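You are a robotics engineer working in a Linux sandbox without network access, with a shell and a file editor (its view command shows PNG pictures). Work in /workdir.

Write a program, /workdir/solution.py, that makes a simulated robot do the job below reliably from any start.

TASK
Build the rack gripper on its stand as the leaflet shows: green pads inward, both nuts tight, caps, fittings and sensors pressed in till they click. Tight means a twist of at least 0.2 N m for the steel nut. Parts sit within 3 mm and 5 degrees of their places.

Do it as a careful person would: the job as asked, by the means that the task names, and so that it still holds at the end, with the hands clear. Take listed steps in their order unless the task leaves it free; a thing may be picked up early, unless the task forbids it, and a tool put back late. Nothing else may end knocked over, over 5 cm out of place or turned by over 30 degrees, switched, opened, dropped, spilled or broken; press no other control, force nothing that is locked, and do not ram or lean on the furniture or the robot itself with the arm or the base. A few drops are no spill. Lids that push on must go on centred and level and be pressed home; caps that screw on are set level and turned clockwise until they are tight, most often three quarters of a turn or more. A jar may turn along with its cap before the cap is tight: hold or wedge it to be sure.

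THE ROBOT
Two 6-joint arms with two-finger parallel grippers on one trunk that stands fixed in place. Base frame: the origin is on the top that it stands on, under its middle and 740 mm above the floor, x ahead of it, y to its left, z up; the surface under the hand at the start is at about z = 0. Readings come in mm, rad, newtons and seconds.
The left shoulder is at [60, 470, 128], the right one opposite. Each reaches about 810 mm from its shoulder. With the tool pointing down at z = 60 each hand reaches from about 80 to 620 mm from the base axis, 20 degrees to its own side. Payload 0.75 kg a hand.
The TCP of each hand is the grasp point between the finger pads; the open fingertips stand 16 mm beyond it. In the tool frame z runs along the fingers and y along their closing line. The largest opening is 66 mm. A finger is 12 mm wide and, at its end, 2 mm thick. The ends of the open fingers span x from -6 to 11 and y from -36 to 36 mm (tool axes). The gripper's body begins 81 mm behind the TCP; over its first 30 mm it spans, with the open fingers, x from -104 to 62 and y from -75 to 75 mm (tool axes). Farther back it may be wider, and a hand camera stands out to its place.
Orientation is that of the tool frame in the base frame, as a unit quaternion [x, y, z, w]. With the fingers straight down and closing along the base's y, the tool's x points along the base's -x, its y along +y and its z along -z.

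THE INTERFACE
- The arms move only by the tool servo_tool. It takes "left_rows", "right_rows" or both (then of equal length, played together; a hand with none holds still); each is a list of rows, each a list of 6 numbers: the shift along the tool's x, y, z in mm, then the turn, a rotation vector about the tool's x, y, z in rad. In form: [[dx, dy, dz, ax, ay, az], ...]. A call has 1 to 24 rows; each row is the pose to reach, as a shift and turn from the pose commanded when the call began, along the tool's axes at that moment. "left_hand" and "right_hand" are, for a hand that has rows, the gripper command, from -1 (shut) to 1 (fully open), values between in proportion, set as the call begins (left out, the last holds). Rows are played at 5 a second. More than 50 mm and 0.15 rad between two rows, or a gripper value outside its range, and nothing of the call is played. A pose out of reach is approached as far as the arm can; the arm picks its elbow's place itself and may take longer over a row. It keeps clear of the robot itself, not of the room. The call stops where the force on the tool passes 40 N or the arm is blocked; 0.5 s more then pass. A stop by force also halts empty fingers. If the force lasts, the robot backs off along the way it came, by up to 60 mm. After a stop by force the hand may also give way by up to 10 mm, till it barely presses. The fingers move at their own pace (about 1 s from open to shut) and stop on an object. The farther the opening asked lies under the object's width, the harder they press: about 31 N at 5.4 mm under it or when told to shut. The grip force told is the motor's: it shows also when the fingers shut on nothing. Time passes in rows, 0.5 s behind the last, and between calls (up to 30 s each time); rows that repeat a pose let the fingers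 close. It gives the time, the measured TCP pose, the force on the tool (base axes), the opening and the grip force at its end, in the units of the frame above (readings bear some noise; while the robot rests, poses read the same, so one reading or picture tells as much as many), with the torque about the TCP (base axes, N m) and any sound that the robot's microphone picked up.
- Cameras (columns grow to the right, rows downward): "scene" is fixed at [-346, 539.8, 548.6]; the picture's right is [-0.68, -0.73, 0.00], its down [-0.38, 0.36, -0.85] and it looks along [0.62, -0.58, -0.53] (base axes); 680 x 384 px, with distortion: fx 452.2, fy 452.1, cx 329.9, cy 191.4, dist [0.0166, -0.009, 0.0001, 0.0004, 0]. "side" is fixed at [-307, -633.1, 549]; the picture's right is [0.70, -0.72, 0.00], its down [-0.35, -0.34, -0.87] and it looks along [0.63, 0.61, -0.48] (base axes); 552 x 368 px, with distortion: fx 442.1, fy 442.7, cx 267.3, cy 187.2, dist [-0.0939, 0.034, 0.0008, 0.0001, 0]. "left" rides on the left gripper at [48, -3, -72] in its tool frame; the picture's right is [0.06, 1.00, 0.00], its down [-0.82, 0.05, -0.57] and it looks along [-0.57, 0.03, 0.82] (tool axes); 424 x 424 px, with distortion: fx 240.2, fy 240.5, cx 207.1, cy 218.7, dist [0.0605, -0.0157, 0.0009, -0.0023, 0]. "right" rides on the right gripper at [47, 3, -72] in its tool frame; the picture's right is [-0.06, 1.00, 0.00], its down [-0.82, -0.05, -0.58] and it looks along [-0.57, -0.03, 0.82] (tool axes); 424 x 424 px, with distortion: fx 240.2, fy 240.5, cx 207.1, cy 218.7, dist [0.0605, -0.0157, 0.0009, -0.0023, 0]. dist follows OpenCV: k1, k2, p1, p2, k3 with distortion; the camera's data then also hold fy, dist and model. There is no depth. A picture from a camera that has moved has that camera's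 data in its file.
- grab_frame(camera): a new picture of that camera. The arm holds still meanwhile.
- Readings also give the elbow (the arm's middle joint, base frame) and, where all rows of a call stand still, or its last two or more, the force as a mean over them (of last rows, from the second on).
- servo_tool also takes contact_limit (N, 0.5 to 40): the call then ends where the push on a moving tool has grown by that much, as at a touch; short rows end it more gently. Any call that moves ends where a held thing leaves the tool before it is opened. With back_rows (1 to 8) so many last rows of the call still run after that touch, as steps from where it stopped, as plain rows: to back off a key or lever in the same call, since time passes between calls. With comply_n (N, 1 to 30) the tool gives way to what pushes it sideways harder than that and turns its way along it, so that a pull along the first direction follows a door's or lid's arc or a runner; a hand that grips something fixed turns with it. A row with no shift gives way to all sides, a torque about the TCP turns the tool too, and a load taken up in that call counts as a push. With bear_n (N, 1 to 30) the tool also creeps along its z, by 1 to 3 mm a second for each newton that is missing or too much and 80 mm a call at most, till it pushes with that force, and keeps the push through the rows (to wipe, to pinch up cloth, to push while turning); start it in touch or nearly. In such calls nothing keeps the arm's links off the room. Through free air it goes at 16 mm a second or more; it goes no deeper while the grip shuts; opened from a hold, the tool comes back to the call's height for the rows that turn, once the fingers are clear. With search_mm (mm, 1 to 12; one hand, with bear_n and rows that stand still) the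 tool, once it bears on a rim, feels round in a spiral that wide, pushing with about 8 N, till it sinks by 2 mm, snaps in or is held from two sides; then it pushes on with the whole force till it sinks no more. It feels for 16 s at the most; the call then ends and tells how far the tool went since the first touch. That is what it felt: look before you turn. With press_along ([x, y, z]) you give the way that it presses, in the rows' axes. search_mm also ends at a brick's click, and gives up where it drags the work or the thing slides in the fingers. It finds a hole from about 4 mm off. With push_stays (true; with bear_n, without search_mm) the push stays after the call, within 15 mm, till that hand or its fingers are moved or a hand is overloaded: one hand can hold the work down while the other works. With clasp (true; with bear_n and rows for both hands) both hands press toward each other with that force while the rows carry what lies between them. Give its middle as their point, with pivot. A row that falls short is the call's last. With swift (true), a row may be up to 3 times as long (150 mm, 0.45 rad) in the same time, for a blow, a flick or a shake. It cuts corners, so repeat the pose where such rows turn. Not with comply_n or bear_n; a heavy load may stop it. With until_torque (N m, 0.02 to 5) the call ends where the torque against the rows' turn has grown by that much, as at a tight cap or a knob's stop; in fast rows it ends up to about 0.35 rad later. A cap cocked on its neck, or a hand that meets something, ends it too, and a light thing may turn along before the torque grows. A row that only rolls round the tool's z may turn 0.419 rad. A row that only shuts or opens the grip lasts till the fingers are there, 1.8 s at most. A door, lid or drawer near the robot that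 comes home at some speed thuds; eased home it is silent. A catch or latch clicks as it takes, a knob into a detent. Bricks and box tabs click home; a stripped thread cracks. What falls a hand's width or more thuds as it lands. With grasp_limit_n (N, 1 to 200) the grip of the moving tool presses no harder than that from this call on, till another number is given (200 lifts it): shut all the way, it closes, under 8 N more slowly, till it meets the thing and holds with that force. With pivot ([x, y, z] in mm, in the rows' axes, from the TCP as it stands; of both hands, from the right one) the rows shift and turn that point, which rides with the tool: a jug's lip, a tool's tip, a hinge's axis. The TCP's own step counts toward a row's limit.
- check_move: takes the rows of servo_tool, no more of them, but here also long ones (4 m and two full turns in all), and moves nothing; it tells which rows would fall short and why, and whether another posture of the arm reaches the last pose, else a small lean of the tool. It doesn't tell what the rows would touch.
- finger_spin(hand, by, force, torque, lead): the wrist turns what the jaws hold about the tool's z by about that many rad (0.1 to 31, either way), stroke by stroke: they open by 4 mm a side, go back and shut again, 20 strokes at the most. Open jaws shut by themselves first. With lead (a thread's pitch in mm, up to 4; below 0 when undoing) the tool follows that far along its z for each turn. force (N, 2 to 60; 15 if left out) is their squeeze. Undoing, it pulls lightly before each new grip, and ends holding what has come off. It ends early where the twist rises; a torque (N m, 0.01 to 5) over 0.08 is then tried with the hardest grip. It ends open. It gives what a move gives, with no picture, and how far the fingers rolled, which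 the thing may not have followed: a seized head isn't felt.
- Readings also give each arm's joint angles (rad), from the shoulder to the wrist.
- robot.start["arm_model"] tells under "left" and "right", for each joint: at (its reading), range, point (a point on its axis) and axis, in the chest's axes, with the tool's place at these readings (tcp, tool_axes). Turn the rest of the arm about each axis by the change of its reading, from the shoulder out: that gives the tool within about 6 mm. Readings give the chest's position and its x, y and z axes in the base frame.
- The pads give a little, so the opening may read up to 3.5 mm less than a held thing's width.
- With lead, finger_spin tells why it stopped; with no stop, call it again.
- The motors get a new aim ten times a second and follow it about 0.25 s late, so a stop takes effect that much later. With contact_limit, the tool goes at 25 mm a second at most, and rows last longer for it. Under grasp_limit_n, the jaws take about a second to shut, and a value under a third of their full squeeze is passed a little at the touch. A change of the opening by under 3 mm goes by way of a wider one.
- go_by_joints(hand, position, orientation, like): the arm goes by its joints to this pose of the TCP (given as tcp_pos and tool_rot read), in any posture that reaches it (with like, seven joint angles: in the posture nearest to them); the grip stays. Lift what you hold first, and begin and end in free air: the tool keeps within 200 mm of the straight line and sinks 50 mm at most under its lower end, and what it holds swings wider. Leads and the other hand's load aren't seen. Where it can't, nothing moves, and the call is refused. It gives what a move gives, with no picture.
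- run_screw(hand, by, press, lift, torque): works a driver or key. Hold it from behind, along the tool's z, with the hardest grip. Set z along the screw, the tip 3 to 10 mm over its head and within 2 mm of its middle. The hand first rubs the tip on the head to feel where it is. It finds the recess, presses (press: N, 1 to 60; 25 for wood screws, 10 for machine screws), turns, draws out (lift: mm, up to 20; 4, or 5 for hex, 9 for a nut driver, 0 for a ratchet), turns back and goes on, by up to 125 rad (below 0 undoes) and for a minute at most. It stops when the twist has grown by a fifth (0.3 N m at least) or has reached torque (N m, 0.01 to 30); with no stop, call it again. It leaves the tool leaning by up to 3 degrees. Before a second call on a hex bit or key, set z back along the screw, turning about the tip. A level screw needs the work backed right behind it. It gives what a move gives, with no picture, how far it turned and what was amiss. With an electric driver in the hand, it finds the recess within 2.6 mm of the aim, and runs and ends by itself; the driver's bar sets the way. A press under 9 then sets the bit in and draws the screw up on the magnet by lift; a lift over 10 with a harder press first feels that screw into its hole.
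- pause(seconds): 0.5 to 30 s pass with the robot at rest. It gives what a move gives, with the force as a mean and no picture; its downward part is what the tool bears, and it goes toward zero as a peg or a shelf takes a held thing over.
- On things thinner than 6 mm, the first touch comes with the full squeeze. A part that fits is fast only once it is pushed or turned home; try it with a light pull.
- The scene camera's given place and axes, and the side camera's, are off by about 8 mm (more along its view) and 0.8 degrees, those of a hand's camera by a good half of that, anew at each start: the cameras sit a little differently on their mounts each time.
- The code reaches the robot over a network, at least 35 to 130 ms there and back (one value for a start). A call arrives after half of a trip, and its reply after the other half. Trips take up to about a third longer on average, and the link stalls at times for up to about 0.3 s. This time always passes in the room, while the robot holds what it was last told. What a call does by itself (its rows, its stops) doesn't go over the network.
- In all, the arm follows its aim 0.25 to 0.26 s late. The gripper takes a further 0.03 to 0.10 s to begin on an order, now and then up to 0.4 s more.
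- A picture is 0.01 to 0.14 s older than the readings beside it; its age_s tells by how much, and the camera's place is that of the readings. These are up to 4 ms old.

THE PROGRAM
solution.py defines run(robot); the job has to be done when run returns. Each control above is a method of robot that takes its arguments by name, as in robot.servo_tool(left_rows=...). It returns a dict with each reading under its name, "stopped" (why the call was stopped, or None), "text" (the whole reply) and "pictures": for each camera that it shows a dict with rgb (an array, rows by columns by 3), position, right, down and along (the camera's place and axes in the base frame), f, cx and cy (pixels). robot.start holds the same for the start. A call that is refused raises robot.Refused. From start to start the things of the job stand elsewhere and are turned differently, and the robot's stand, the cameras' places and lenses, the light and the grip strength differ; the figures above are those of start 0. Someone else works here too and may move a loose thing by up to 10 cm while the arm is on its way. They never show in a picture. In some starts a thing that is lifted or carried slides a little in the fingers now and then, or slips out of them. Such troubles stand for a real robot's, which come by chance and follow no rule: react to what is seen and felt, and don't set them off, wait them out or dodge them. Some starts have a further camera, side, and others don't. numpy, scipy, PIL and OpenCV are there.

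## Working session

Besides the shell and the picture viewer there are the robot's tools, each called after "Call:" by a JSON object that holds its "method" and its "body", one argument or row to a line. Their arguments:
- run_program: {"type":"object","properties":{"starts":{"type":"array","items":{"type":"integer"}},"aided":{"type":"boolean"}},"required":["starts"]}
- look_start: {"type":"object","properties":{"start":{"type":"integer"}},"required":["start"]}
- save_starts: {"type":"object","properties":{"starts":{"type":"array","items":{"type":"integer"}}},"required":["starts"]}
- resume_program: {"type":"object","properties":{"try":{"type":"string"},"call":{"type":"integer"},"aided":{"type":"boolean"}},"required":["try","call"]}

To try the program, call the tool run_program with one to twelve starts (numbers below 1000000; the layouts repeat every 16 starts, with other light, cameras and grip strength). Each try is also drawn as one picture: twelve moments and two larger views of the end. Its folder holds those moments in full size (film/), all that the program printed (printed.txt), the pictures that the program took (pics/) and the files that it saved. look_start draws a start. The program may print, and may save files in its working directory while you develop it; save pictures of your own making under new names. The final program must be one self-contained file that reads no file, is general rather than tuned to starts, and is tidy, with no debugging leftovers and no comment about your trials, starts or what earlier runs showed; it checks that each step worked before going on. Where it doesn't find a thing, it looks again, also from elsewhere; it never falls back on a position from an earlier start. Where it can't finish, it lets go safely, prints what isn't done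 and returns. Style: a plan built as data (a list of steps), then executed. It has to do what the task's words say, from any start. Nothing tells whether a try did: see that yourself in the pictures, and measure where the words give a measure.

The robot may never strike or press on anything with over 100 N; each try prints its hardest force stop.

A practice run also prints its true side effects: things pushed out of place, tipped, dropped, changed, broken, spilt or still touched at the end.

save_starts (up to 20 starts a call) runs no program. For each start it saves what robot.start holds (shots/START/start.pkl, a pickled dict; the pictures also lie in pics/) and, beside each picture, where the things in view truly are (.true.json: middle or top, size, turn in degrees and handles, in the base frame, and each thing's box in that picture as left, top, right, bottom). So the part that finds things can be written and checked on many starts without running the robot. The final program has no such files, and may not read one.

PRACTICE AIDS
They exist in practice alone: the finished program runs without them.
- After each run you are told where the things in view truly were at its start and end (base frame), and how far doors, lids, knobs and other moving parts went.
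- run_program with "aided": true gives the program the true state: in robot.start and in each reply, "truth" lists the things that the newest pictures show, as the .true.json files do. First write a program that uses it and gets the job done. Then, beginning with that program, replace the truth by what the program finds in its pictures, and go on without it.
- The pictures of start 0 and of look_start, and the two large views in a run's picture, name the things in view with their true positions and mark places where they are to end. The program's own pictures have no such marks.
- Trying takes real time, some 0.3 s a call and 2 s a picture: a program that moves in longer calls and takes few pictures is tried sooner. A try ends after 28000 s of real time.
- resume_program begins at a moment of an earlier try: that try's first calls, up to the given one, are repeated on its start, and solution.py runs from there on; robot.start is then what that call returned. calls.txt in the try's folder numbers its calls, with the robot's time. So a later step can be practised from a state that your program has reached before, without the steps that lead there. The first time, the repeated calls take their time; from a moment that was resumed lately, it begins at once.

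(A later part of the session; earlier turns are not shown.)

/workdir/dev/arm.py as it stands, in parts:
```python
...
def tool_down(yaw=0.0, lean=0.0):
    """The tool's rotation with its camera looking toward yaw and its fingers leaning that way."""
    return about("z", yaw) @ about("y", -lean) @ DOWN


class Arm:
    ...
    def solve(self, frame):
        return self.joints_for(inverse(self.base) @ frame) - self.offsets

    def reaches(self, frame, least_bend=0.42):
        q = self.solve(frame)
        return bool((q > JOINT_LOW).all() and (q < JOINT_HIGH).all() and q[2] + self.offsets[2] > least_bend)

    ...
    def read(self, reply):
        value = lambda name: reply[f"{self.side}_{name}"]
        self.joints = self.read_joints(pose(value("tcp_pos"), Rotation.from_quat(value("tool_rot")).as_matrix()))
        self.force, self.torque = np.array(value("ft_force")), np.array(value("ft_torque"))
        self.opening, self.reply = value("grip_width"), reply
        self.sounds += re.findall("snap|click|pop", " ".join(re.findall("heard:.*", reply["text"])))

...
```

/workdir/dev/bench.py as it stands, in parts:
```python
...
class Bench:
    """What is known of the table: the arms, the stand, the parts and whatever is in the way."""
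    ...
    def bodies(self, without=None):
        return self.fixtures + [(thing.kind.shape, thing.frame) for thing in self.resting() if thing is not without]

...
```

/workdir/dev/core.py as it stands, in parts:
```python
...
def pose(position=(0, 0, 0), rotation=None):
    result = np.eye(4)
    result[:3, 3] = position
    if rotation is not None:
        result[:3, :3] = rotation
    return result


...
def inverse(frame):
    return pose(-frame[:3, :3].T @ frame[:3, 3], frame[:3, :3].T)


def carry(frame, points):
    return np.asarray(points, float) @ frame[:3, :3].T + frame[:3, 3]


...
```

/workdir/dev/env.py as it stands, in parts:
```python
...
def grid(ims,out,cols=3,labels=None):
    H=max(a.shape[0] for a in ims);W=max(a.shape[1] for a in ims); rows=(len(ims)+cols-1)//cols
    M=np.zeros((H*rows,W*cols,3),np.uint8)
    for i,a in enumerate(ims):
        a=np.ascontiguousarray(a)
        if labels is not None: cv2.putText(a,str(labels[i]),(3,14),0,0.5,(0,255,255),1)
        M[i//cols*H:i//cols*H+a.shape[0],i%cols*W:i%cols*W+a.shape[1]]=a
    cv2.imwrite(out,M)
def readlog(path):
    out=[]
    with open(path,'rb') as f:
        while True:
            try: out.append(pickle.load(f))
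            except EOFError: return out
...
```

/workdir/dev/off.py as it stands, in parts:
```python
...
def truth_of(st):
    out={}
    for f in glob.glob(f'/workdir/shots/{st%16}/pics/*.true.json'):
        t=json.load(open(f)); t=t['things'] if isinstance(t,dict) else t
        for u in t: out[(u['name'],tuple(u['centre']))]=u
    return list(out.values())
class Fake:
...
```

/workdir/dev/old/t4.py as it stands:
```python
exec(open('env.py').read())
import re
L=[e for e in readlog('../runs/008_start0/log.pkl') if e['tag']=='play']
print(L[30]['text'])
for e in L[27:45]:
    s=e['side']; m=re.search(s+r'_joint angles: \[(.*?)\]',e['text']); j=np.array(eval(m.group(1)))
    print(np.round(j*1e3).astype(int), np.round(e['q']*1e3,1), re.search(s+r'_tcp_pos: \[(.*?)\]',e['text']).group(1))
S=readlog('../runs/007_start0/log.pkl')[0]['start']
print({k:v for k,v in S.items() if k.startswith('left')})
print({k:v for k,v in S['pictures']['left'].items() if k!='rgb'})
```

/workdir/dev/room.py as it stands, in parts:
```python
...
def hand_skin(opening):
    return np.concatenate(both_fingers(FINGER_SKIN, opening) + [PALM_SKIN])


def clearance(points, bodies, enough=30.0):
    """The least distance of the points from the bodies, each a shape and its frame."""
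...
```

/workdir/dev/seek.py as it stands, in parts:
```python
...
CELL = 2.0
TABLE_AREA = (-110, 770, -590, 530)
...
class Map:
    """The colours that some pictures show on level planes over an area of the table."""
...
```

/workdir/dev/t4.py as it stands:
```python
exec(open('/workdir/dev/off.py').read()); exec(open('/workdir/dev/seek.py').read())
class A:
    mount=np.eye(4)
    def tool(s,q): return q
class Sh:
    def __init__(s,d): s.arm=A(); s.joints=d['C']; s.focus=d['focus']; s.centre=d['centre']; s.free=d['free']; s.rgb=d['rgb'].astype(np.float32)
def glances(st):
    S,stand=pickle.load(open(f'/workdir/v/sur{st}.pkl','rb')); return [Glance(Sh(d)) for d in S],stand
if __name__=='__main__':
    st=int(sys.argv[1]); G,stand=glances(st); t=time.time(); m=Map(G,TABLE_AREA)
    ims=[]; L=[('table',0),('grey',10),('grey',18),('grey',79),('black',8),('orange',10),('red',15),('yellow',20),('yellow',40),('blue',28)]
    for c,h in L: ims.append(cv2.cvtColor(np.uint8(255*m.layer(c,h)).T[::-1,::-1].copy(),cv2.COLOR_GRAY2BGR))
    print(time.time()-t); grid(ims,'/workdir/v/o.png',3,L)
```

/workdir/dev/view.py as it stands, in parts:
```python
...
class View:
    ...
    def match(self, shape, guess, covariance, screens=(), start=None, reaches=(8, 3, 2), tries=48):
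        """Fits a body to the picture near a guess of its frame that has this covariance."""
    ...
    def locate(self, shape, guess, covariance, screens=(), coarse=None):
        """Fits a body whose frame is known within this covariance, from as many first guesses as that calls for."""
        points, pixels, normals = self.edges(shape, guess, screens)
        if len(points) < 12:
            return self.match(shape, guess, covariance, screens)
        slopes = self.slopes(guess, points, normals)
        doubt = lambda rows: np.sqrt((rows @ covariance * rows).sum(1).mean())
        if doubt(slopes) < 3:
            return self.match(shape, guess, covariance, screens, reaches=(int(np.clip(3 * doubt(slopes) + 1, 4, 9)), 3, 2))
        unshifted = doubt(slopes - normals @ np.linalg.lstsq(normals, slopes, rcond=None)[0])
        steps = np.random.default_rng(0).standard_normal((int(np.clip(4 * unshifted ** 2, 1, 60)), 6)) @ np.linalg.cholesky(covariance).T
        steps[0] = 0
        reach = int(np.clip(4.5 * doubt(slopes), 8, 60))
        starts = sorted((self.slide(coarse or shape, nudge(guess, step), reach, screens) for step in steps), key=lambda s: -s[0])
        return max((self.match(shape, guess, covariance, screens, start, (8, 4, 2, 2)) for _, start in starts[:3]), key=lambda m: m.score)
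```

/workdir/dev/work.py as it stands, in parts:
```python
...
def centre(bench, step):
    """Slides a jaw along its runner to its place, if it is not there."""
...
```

View /workdir/v/o.png

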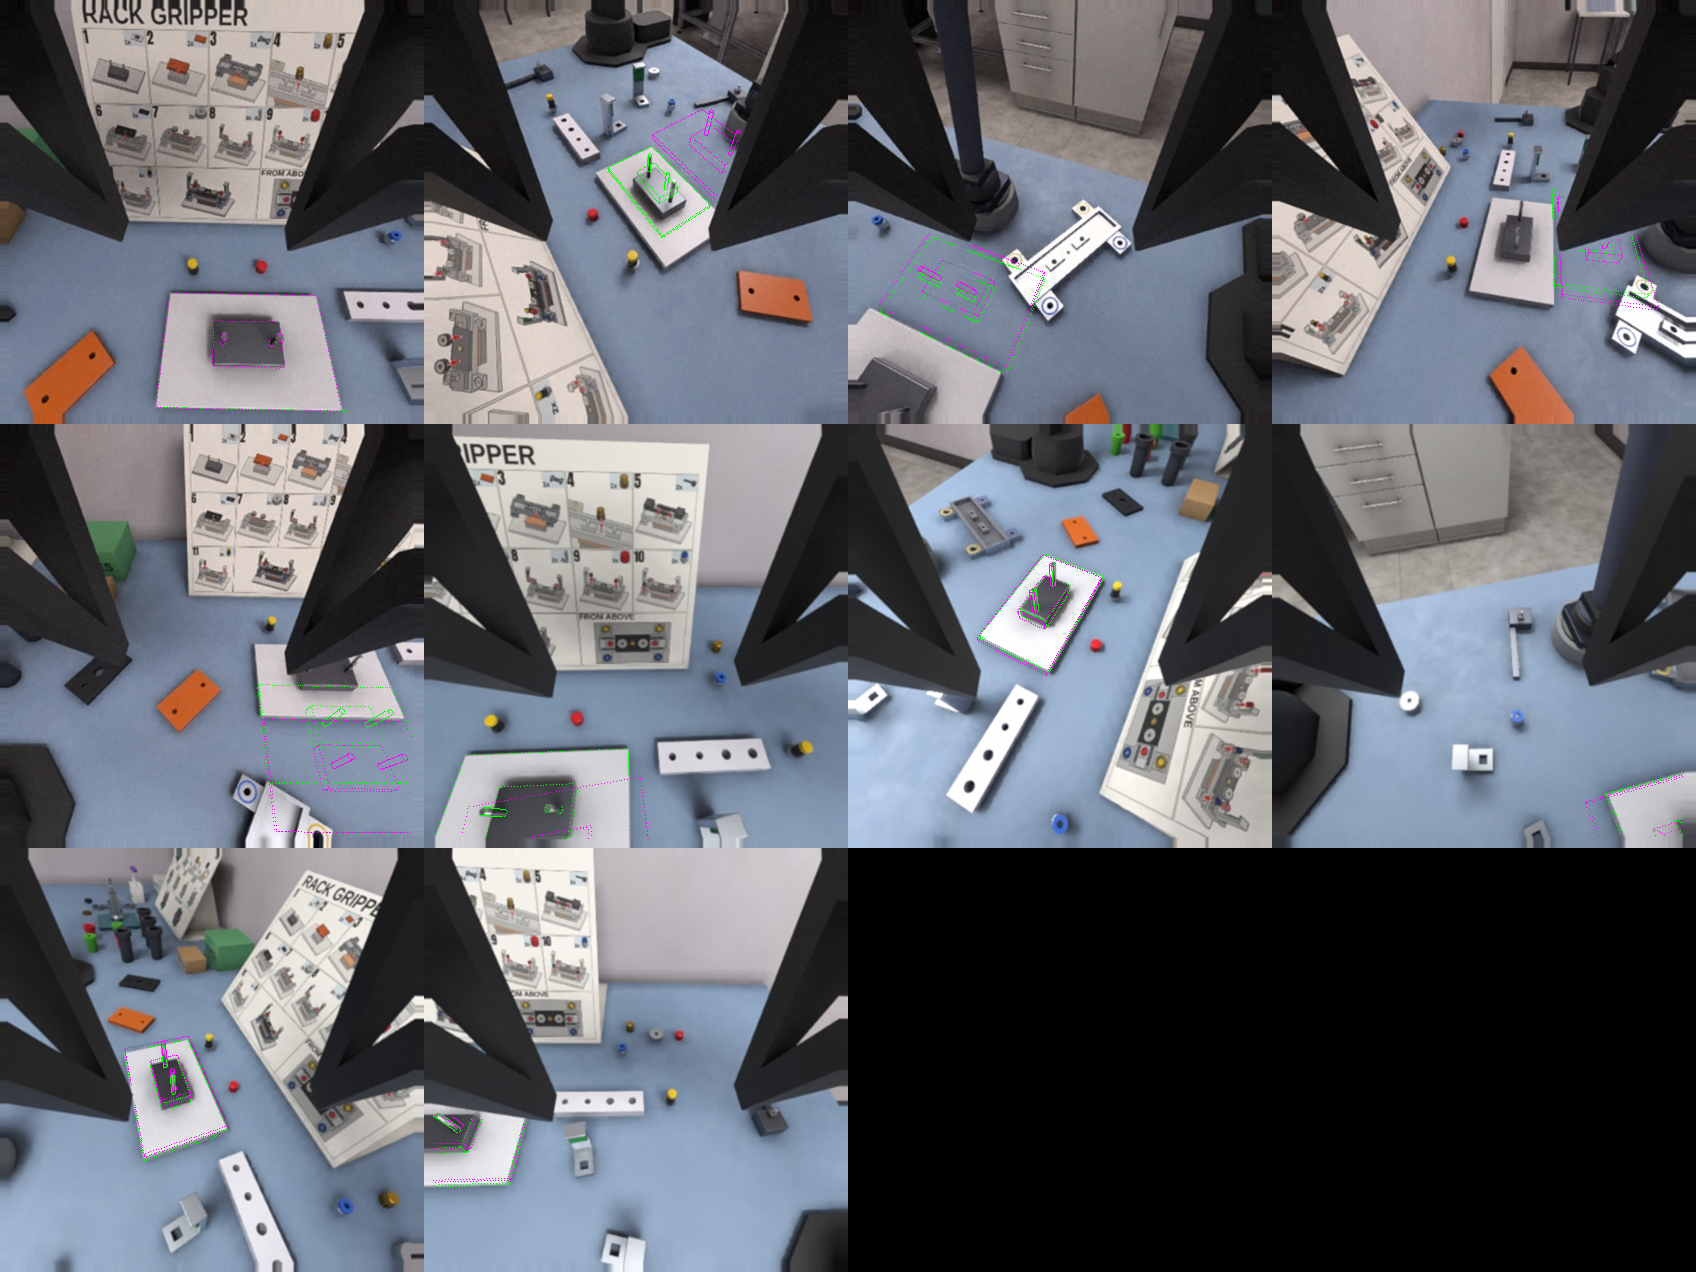

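```bash
cd /workdir/dev; python3 - <<'E'
s=open('view.py').read()
s=s.replace('''        return max((self.match(shape, guess, covariance, screens, start, (8, 4, 2, 2)) for _, start in starts[:3]), key=lambda m: m.score)''',
'''        matches = [self.match(shape, guess, covariance, screens, start, (8, 4, 2, 2)) for _, start in starts[:3]]
        return max(matches, key=lambda match: match.score * match.count ** 0.5)''')
open('view.py','w').write(s)
E
cat > t7.py <<'E'
exec(open('/workdir/dev/t4.py').read().split("if __name__")[0])
L=readlog('/workdir/runs/007_start3/log.pkl'); b=Bench(Fake(L[0]['start']))
G,stand=glances(3); g=G[0]
m=Map([],TABLE_AREA); W=[]; 
def weight(T,arm):
    camera=T@arm.mount; plane = inverse(camera) @ pose((*m.corner, 15)) @ np.diag([CELL, CELL, 1, 1])
    lens = np.array([[g.focus[0], 0, g.centre[0]], [0, g.focus[1], g.centre[1]], [0, 0, 1]])
    free=cv2.warpPerspective(cv2.erode(np.uint8(g.free),np.ones((15,15),np.uint8),borderValue=0), lens @ plane[:3, [0, 1, 3]], m.size, flags=cv2.INTER_LINEAR | cv2.WARP_INVERSE_MAP)
    dx, dy, dz = m.x - np.float32(camera[0, 3]), m.y - np.float32(camera[1, 3]), np.float32(15 - camera[2, 3])
    return free*(dx * camera[0, 2] + dy * camera[1, 2] + dz * camera[2, 2] > 0)*(-300 * dz / (dx ** 2 + dy ** 2 + dz ** 2)) ** 3
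P=np.array([u['centre'][:2] for st in range(16) for u in truth_of(st)])
LOOK={'left':[(200,-20,0,0),(330,-5,0,0),(370,-35,0,0),(440,-50,30,10),(300,-55,-50,0),(420,-75,0,0),(200,-85,0,0),(340,-95,-20,0)],
      'right':[(200,5,0,0),(330,-10,0,0),(450,5,0,15),(450,28,-20,15),(330,25,0,0),(420,45,0,10),(290,55,-60,0),(430,70,0,5),(200,75,0,0),(340,92,20,0),(380,35,150,-10),(380,15,-90,0)]}
fr=[]
for arm in b.arms:
    for r,az,yaw,lean in LOOK[arm.side]:
        T=pose((arm.shoulder[0]+r*np.cos(np.radians(az)),arm.shoulder[1]+r*np.sin(np.radians(az)),280),tool_down(az+yaw,lean)); fr.append(T)
        print(arm.side,T[:2,3].round(),az+yaw,arm.reaches(T),arm.solve(T),clearance(carry(T,hand_skin(66)),b.bodies(),200).round()); W.append(weight(T,arm))
W=np.sort(W,0)[::-1]; ims=[]
for k in range(3):
    a=cv2.applyColorMap(np.uint8(255*np.clip(W[k]/.7,0,1)**.5),cv2.COLORMAP_VIRIDIS)
    for p in P: cv2.circle(a,tuple(np.int32((p-m.corner)/CELL)),1,(0,0,255),-1)
    a=cv2.transpose(a)[::-1,::-1]; ims.append(a)
    c=np.int32((P-m.corner)/CELL); w=W[k][c[:,1],c[:,0]]; print(k,np.percentile(w,[0,2,10,50]),P[np.argsort(w)[:4]].tolist())
grid(ims,'/workdir/v/o.png',3)
E
python3 t7.py
```

```text
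left [248. 402.] -20 True [-0.35 -0.51  1.88  0.    1.77 -0.  ] 161.0Traceback (most recent call last):
  File "/workdir/dev/t7.py", line 18, in <module>
    print(arm.side,T[:2,3].round(),az+yaw,arm.reaches(T),arm.solve(T),clearance(carry(T,hand_skin(66)),b.bodies(),200).round()); W.append(weight(T,arm))
                                                                      ^^^^^^^^^^^^^^^^^^^^^^^^^^^^^^^^^^^^^^^^^^^^^^^^^^^^^^
AttributeError: 'int' object has no attribute 'round'
```

View /workdir/v/o.png

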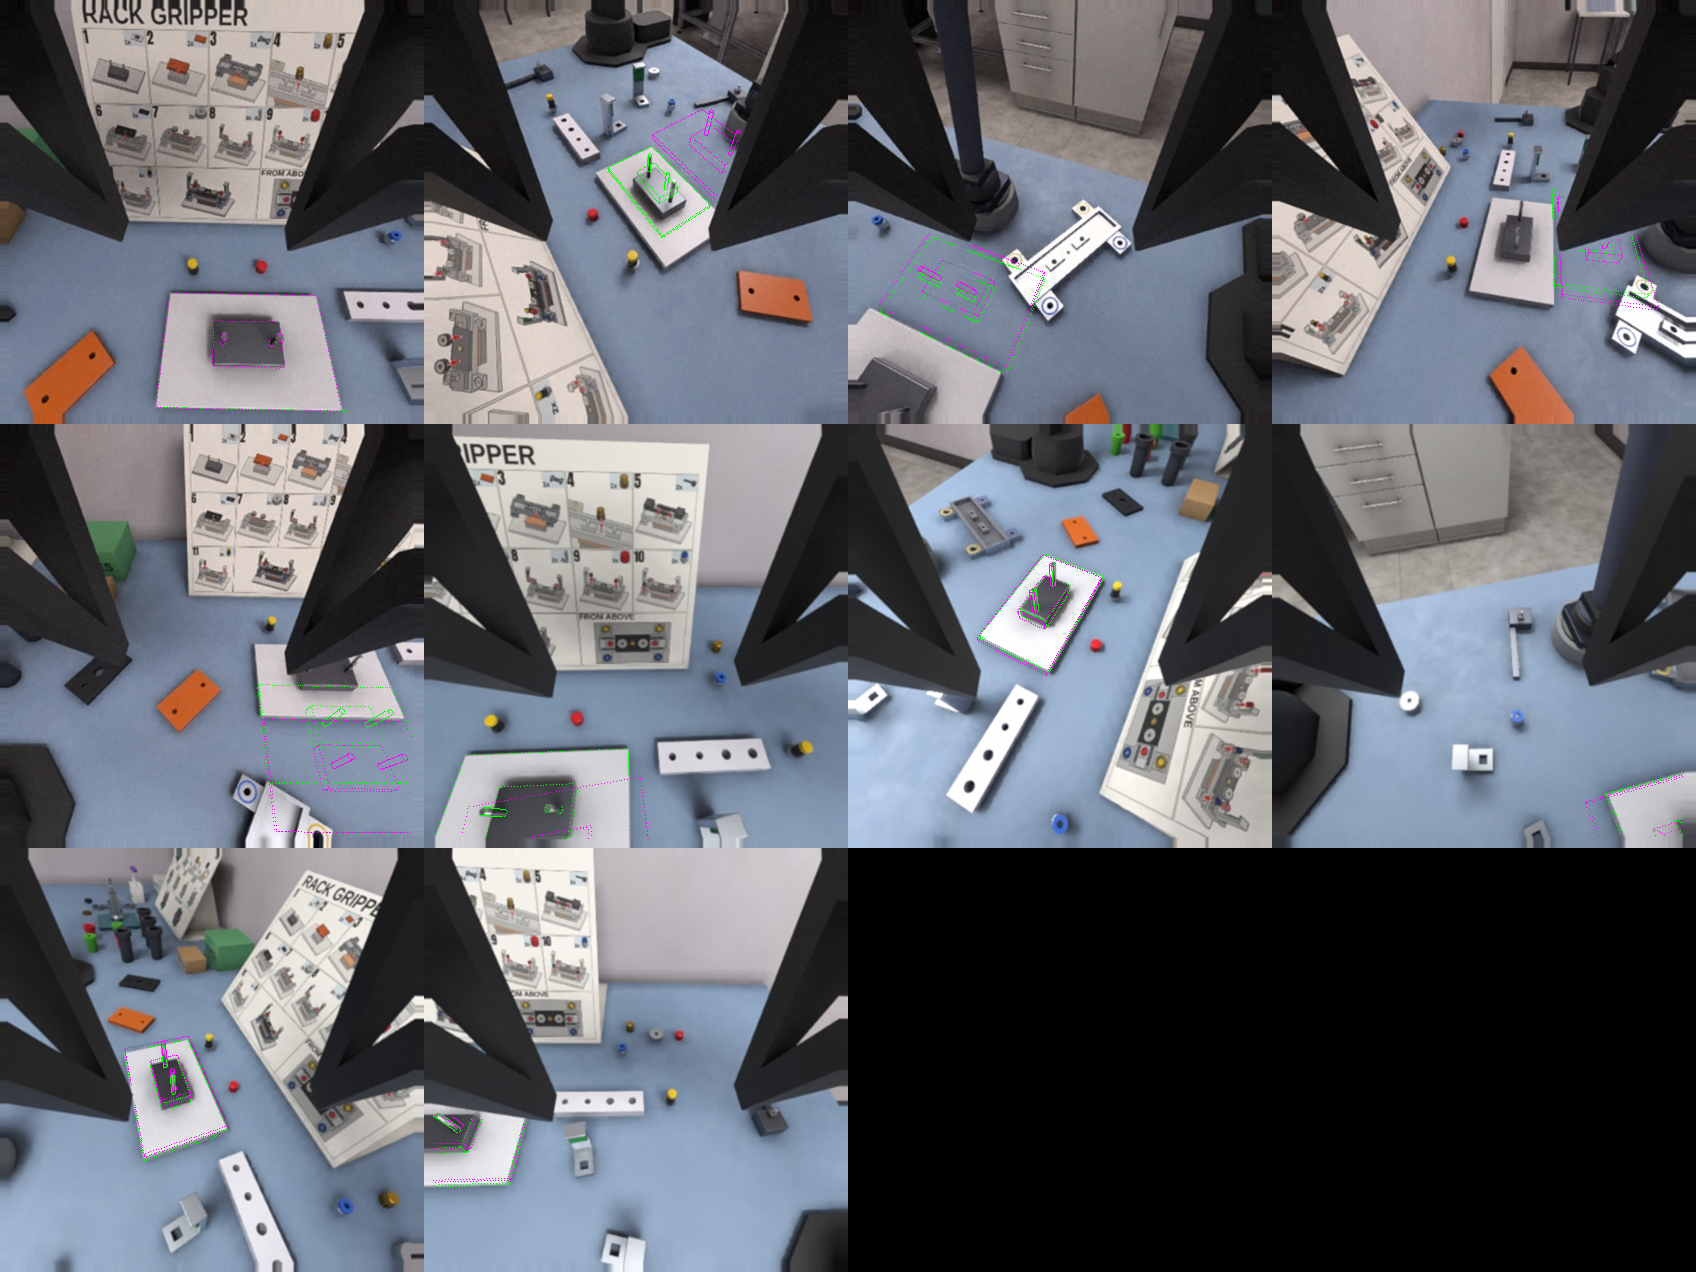

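```bash
cd /workdir/dev; sed -i 's/clearance(carry(T,hand_skin(66)),b.bodies(),200).round()/round(clearance(carry(T,hand_skin(66)),b.bodies(),200))/' t7.py; python3 t7.py
```

```text
left [248. 402.] -20 True [-0.35 -0.51  1.88  0.    1.77 -0.  ] 161
left [389. 441.] -5 True [-0.09 -0.09  1.5   0.    1.73 -0.  ] 200
left [363. 258.] -35 True [-0.61  0.05  1.33  0.    1.76 -0.  ] 200
left [343. 133.] -20 True [-0.91  0.2   1.15  0.09  1.65 -0.55] 200
left [232. 224.] -105 True [-0.96 -0.19  1.6   0.    1.72  0.87] 200
left [169.  64.] -75 True [-1.31  0.24  1.08  0.    1.82  0.  ] 152
left [ 77. 271.] -85 True [-1.48 -0.51  1.88  0.    1.77 -0.  ] 161
left [ 30. 131.] -115 True [-1.66 -0.05  1.46  0.    1.74  0.35] 44
right [ 259. -453.] 5 True [ 0.09 -0.51  1.88  0.    1.77  0.  ] 161
right [ 385. -527.] -10 True [-0.17 -0.09  1.5   0.    1.73  0.  ] 200
right [ 508. -431.] 5 True [ 0.09  0.15  1.23  0.    1.5  -0.  ] 200
right [ 457. -259.] 8 True [ 0.53  0.16  1.21 -0.1   1.52  0.39] 200
right [ 359. -331.] 25 True [ 0.44 -0.09  1.5   0.    1.73 -0.  ] 200
right [ 357. -173.] 45 True [ 0.79  0.1   1.28 -0.    1.59  0.  ] 200
right [ 226. -232.] -5 True [ 0.96 -0.22  1.64  0.    1.72  1.05] 200
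right [207. -66.] 70 True [ 1.22  0.21  1.13 -0.    1.72 -0.  ] 185
right [ 112. -277.] 75 True [ 1.31 -0.51  1.88  0.    1.77 -0.  ] 161
right [  48. -130.] 112 True [ 1.61 -0.05  1.46  0.    1.74 -0.35] 57
right [ 371. -252.] 185 True [ 0.66 -0.02  1.43 -0.09  1.58 -2.58] 200
right [ 427. -372.] -75 True [0.26 0.09 1.29 0.   1.77 1.57] 200
0 [0.15 0.2  0.37 0.59] [[676.0, -279.0], [508.0, 6.0], [481.0, -16.0], [478.0, -17.0]]
1 [0.02 0.08 0.18 0.44] [[272.0, 391.0], [302.0, 368.0], [289.0, 364.0], [46.0, -330.0]]
2 [0.   0.01 0.09 0.3 ] [[458.0, 0.0], [272.0, 391.0], [302.0, 368.0], [289.0, 364.0]]
```

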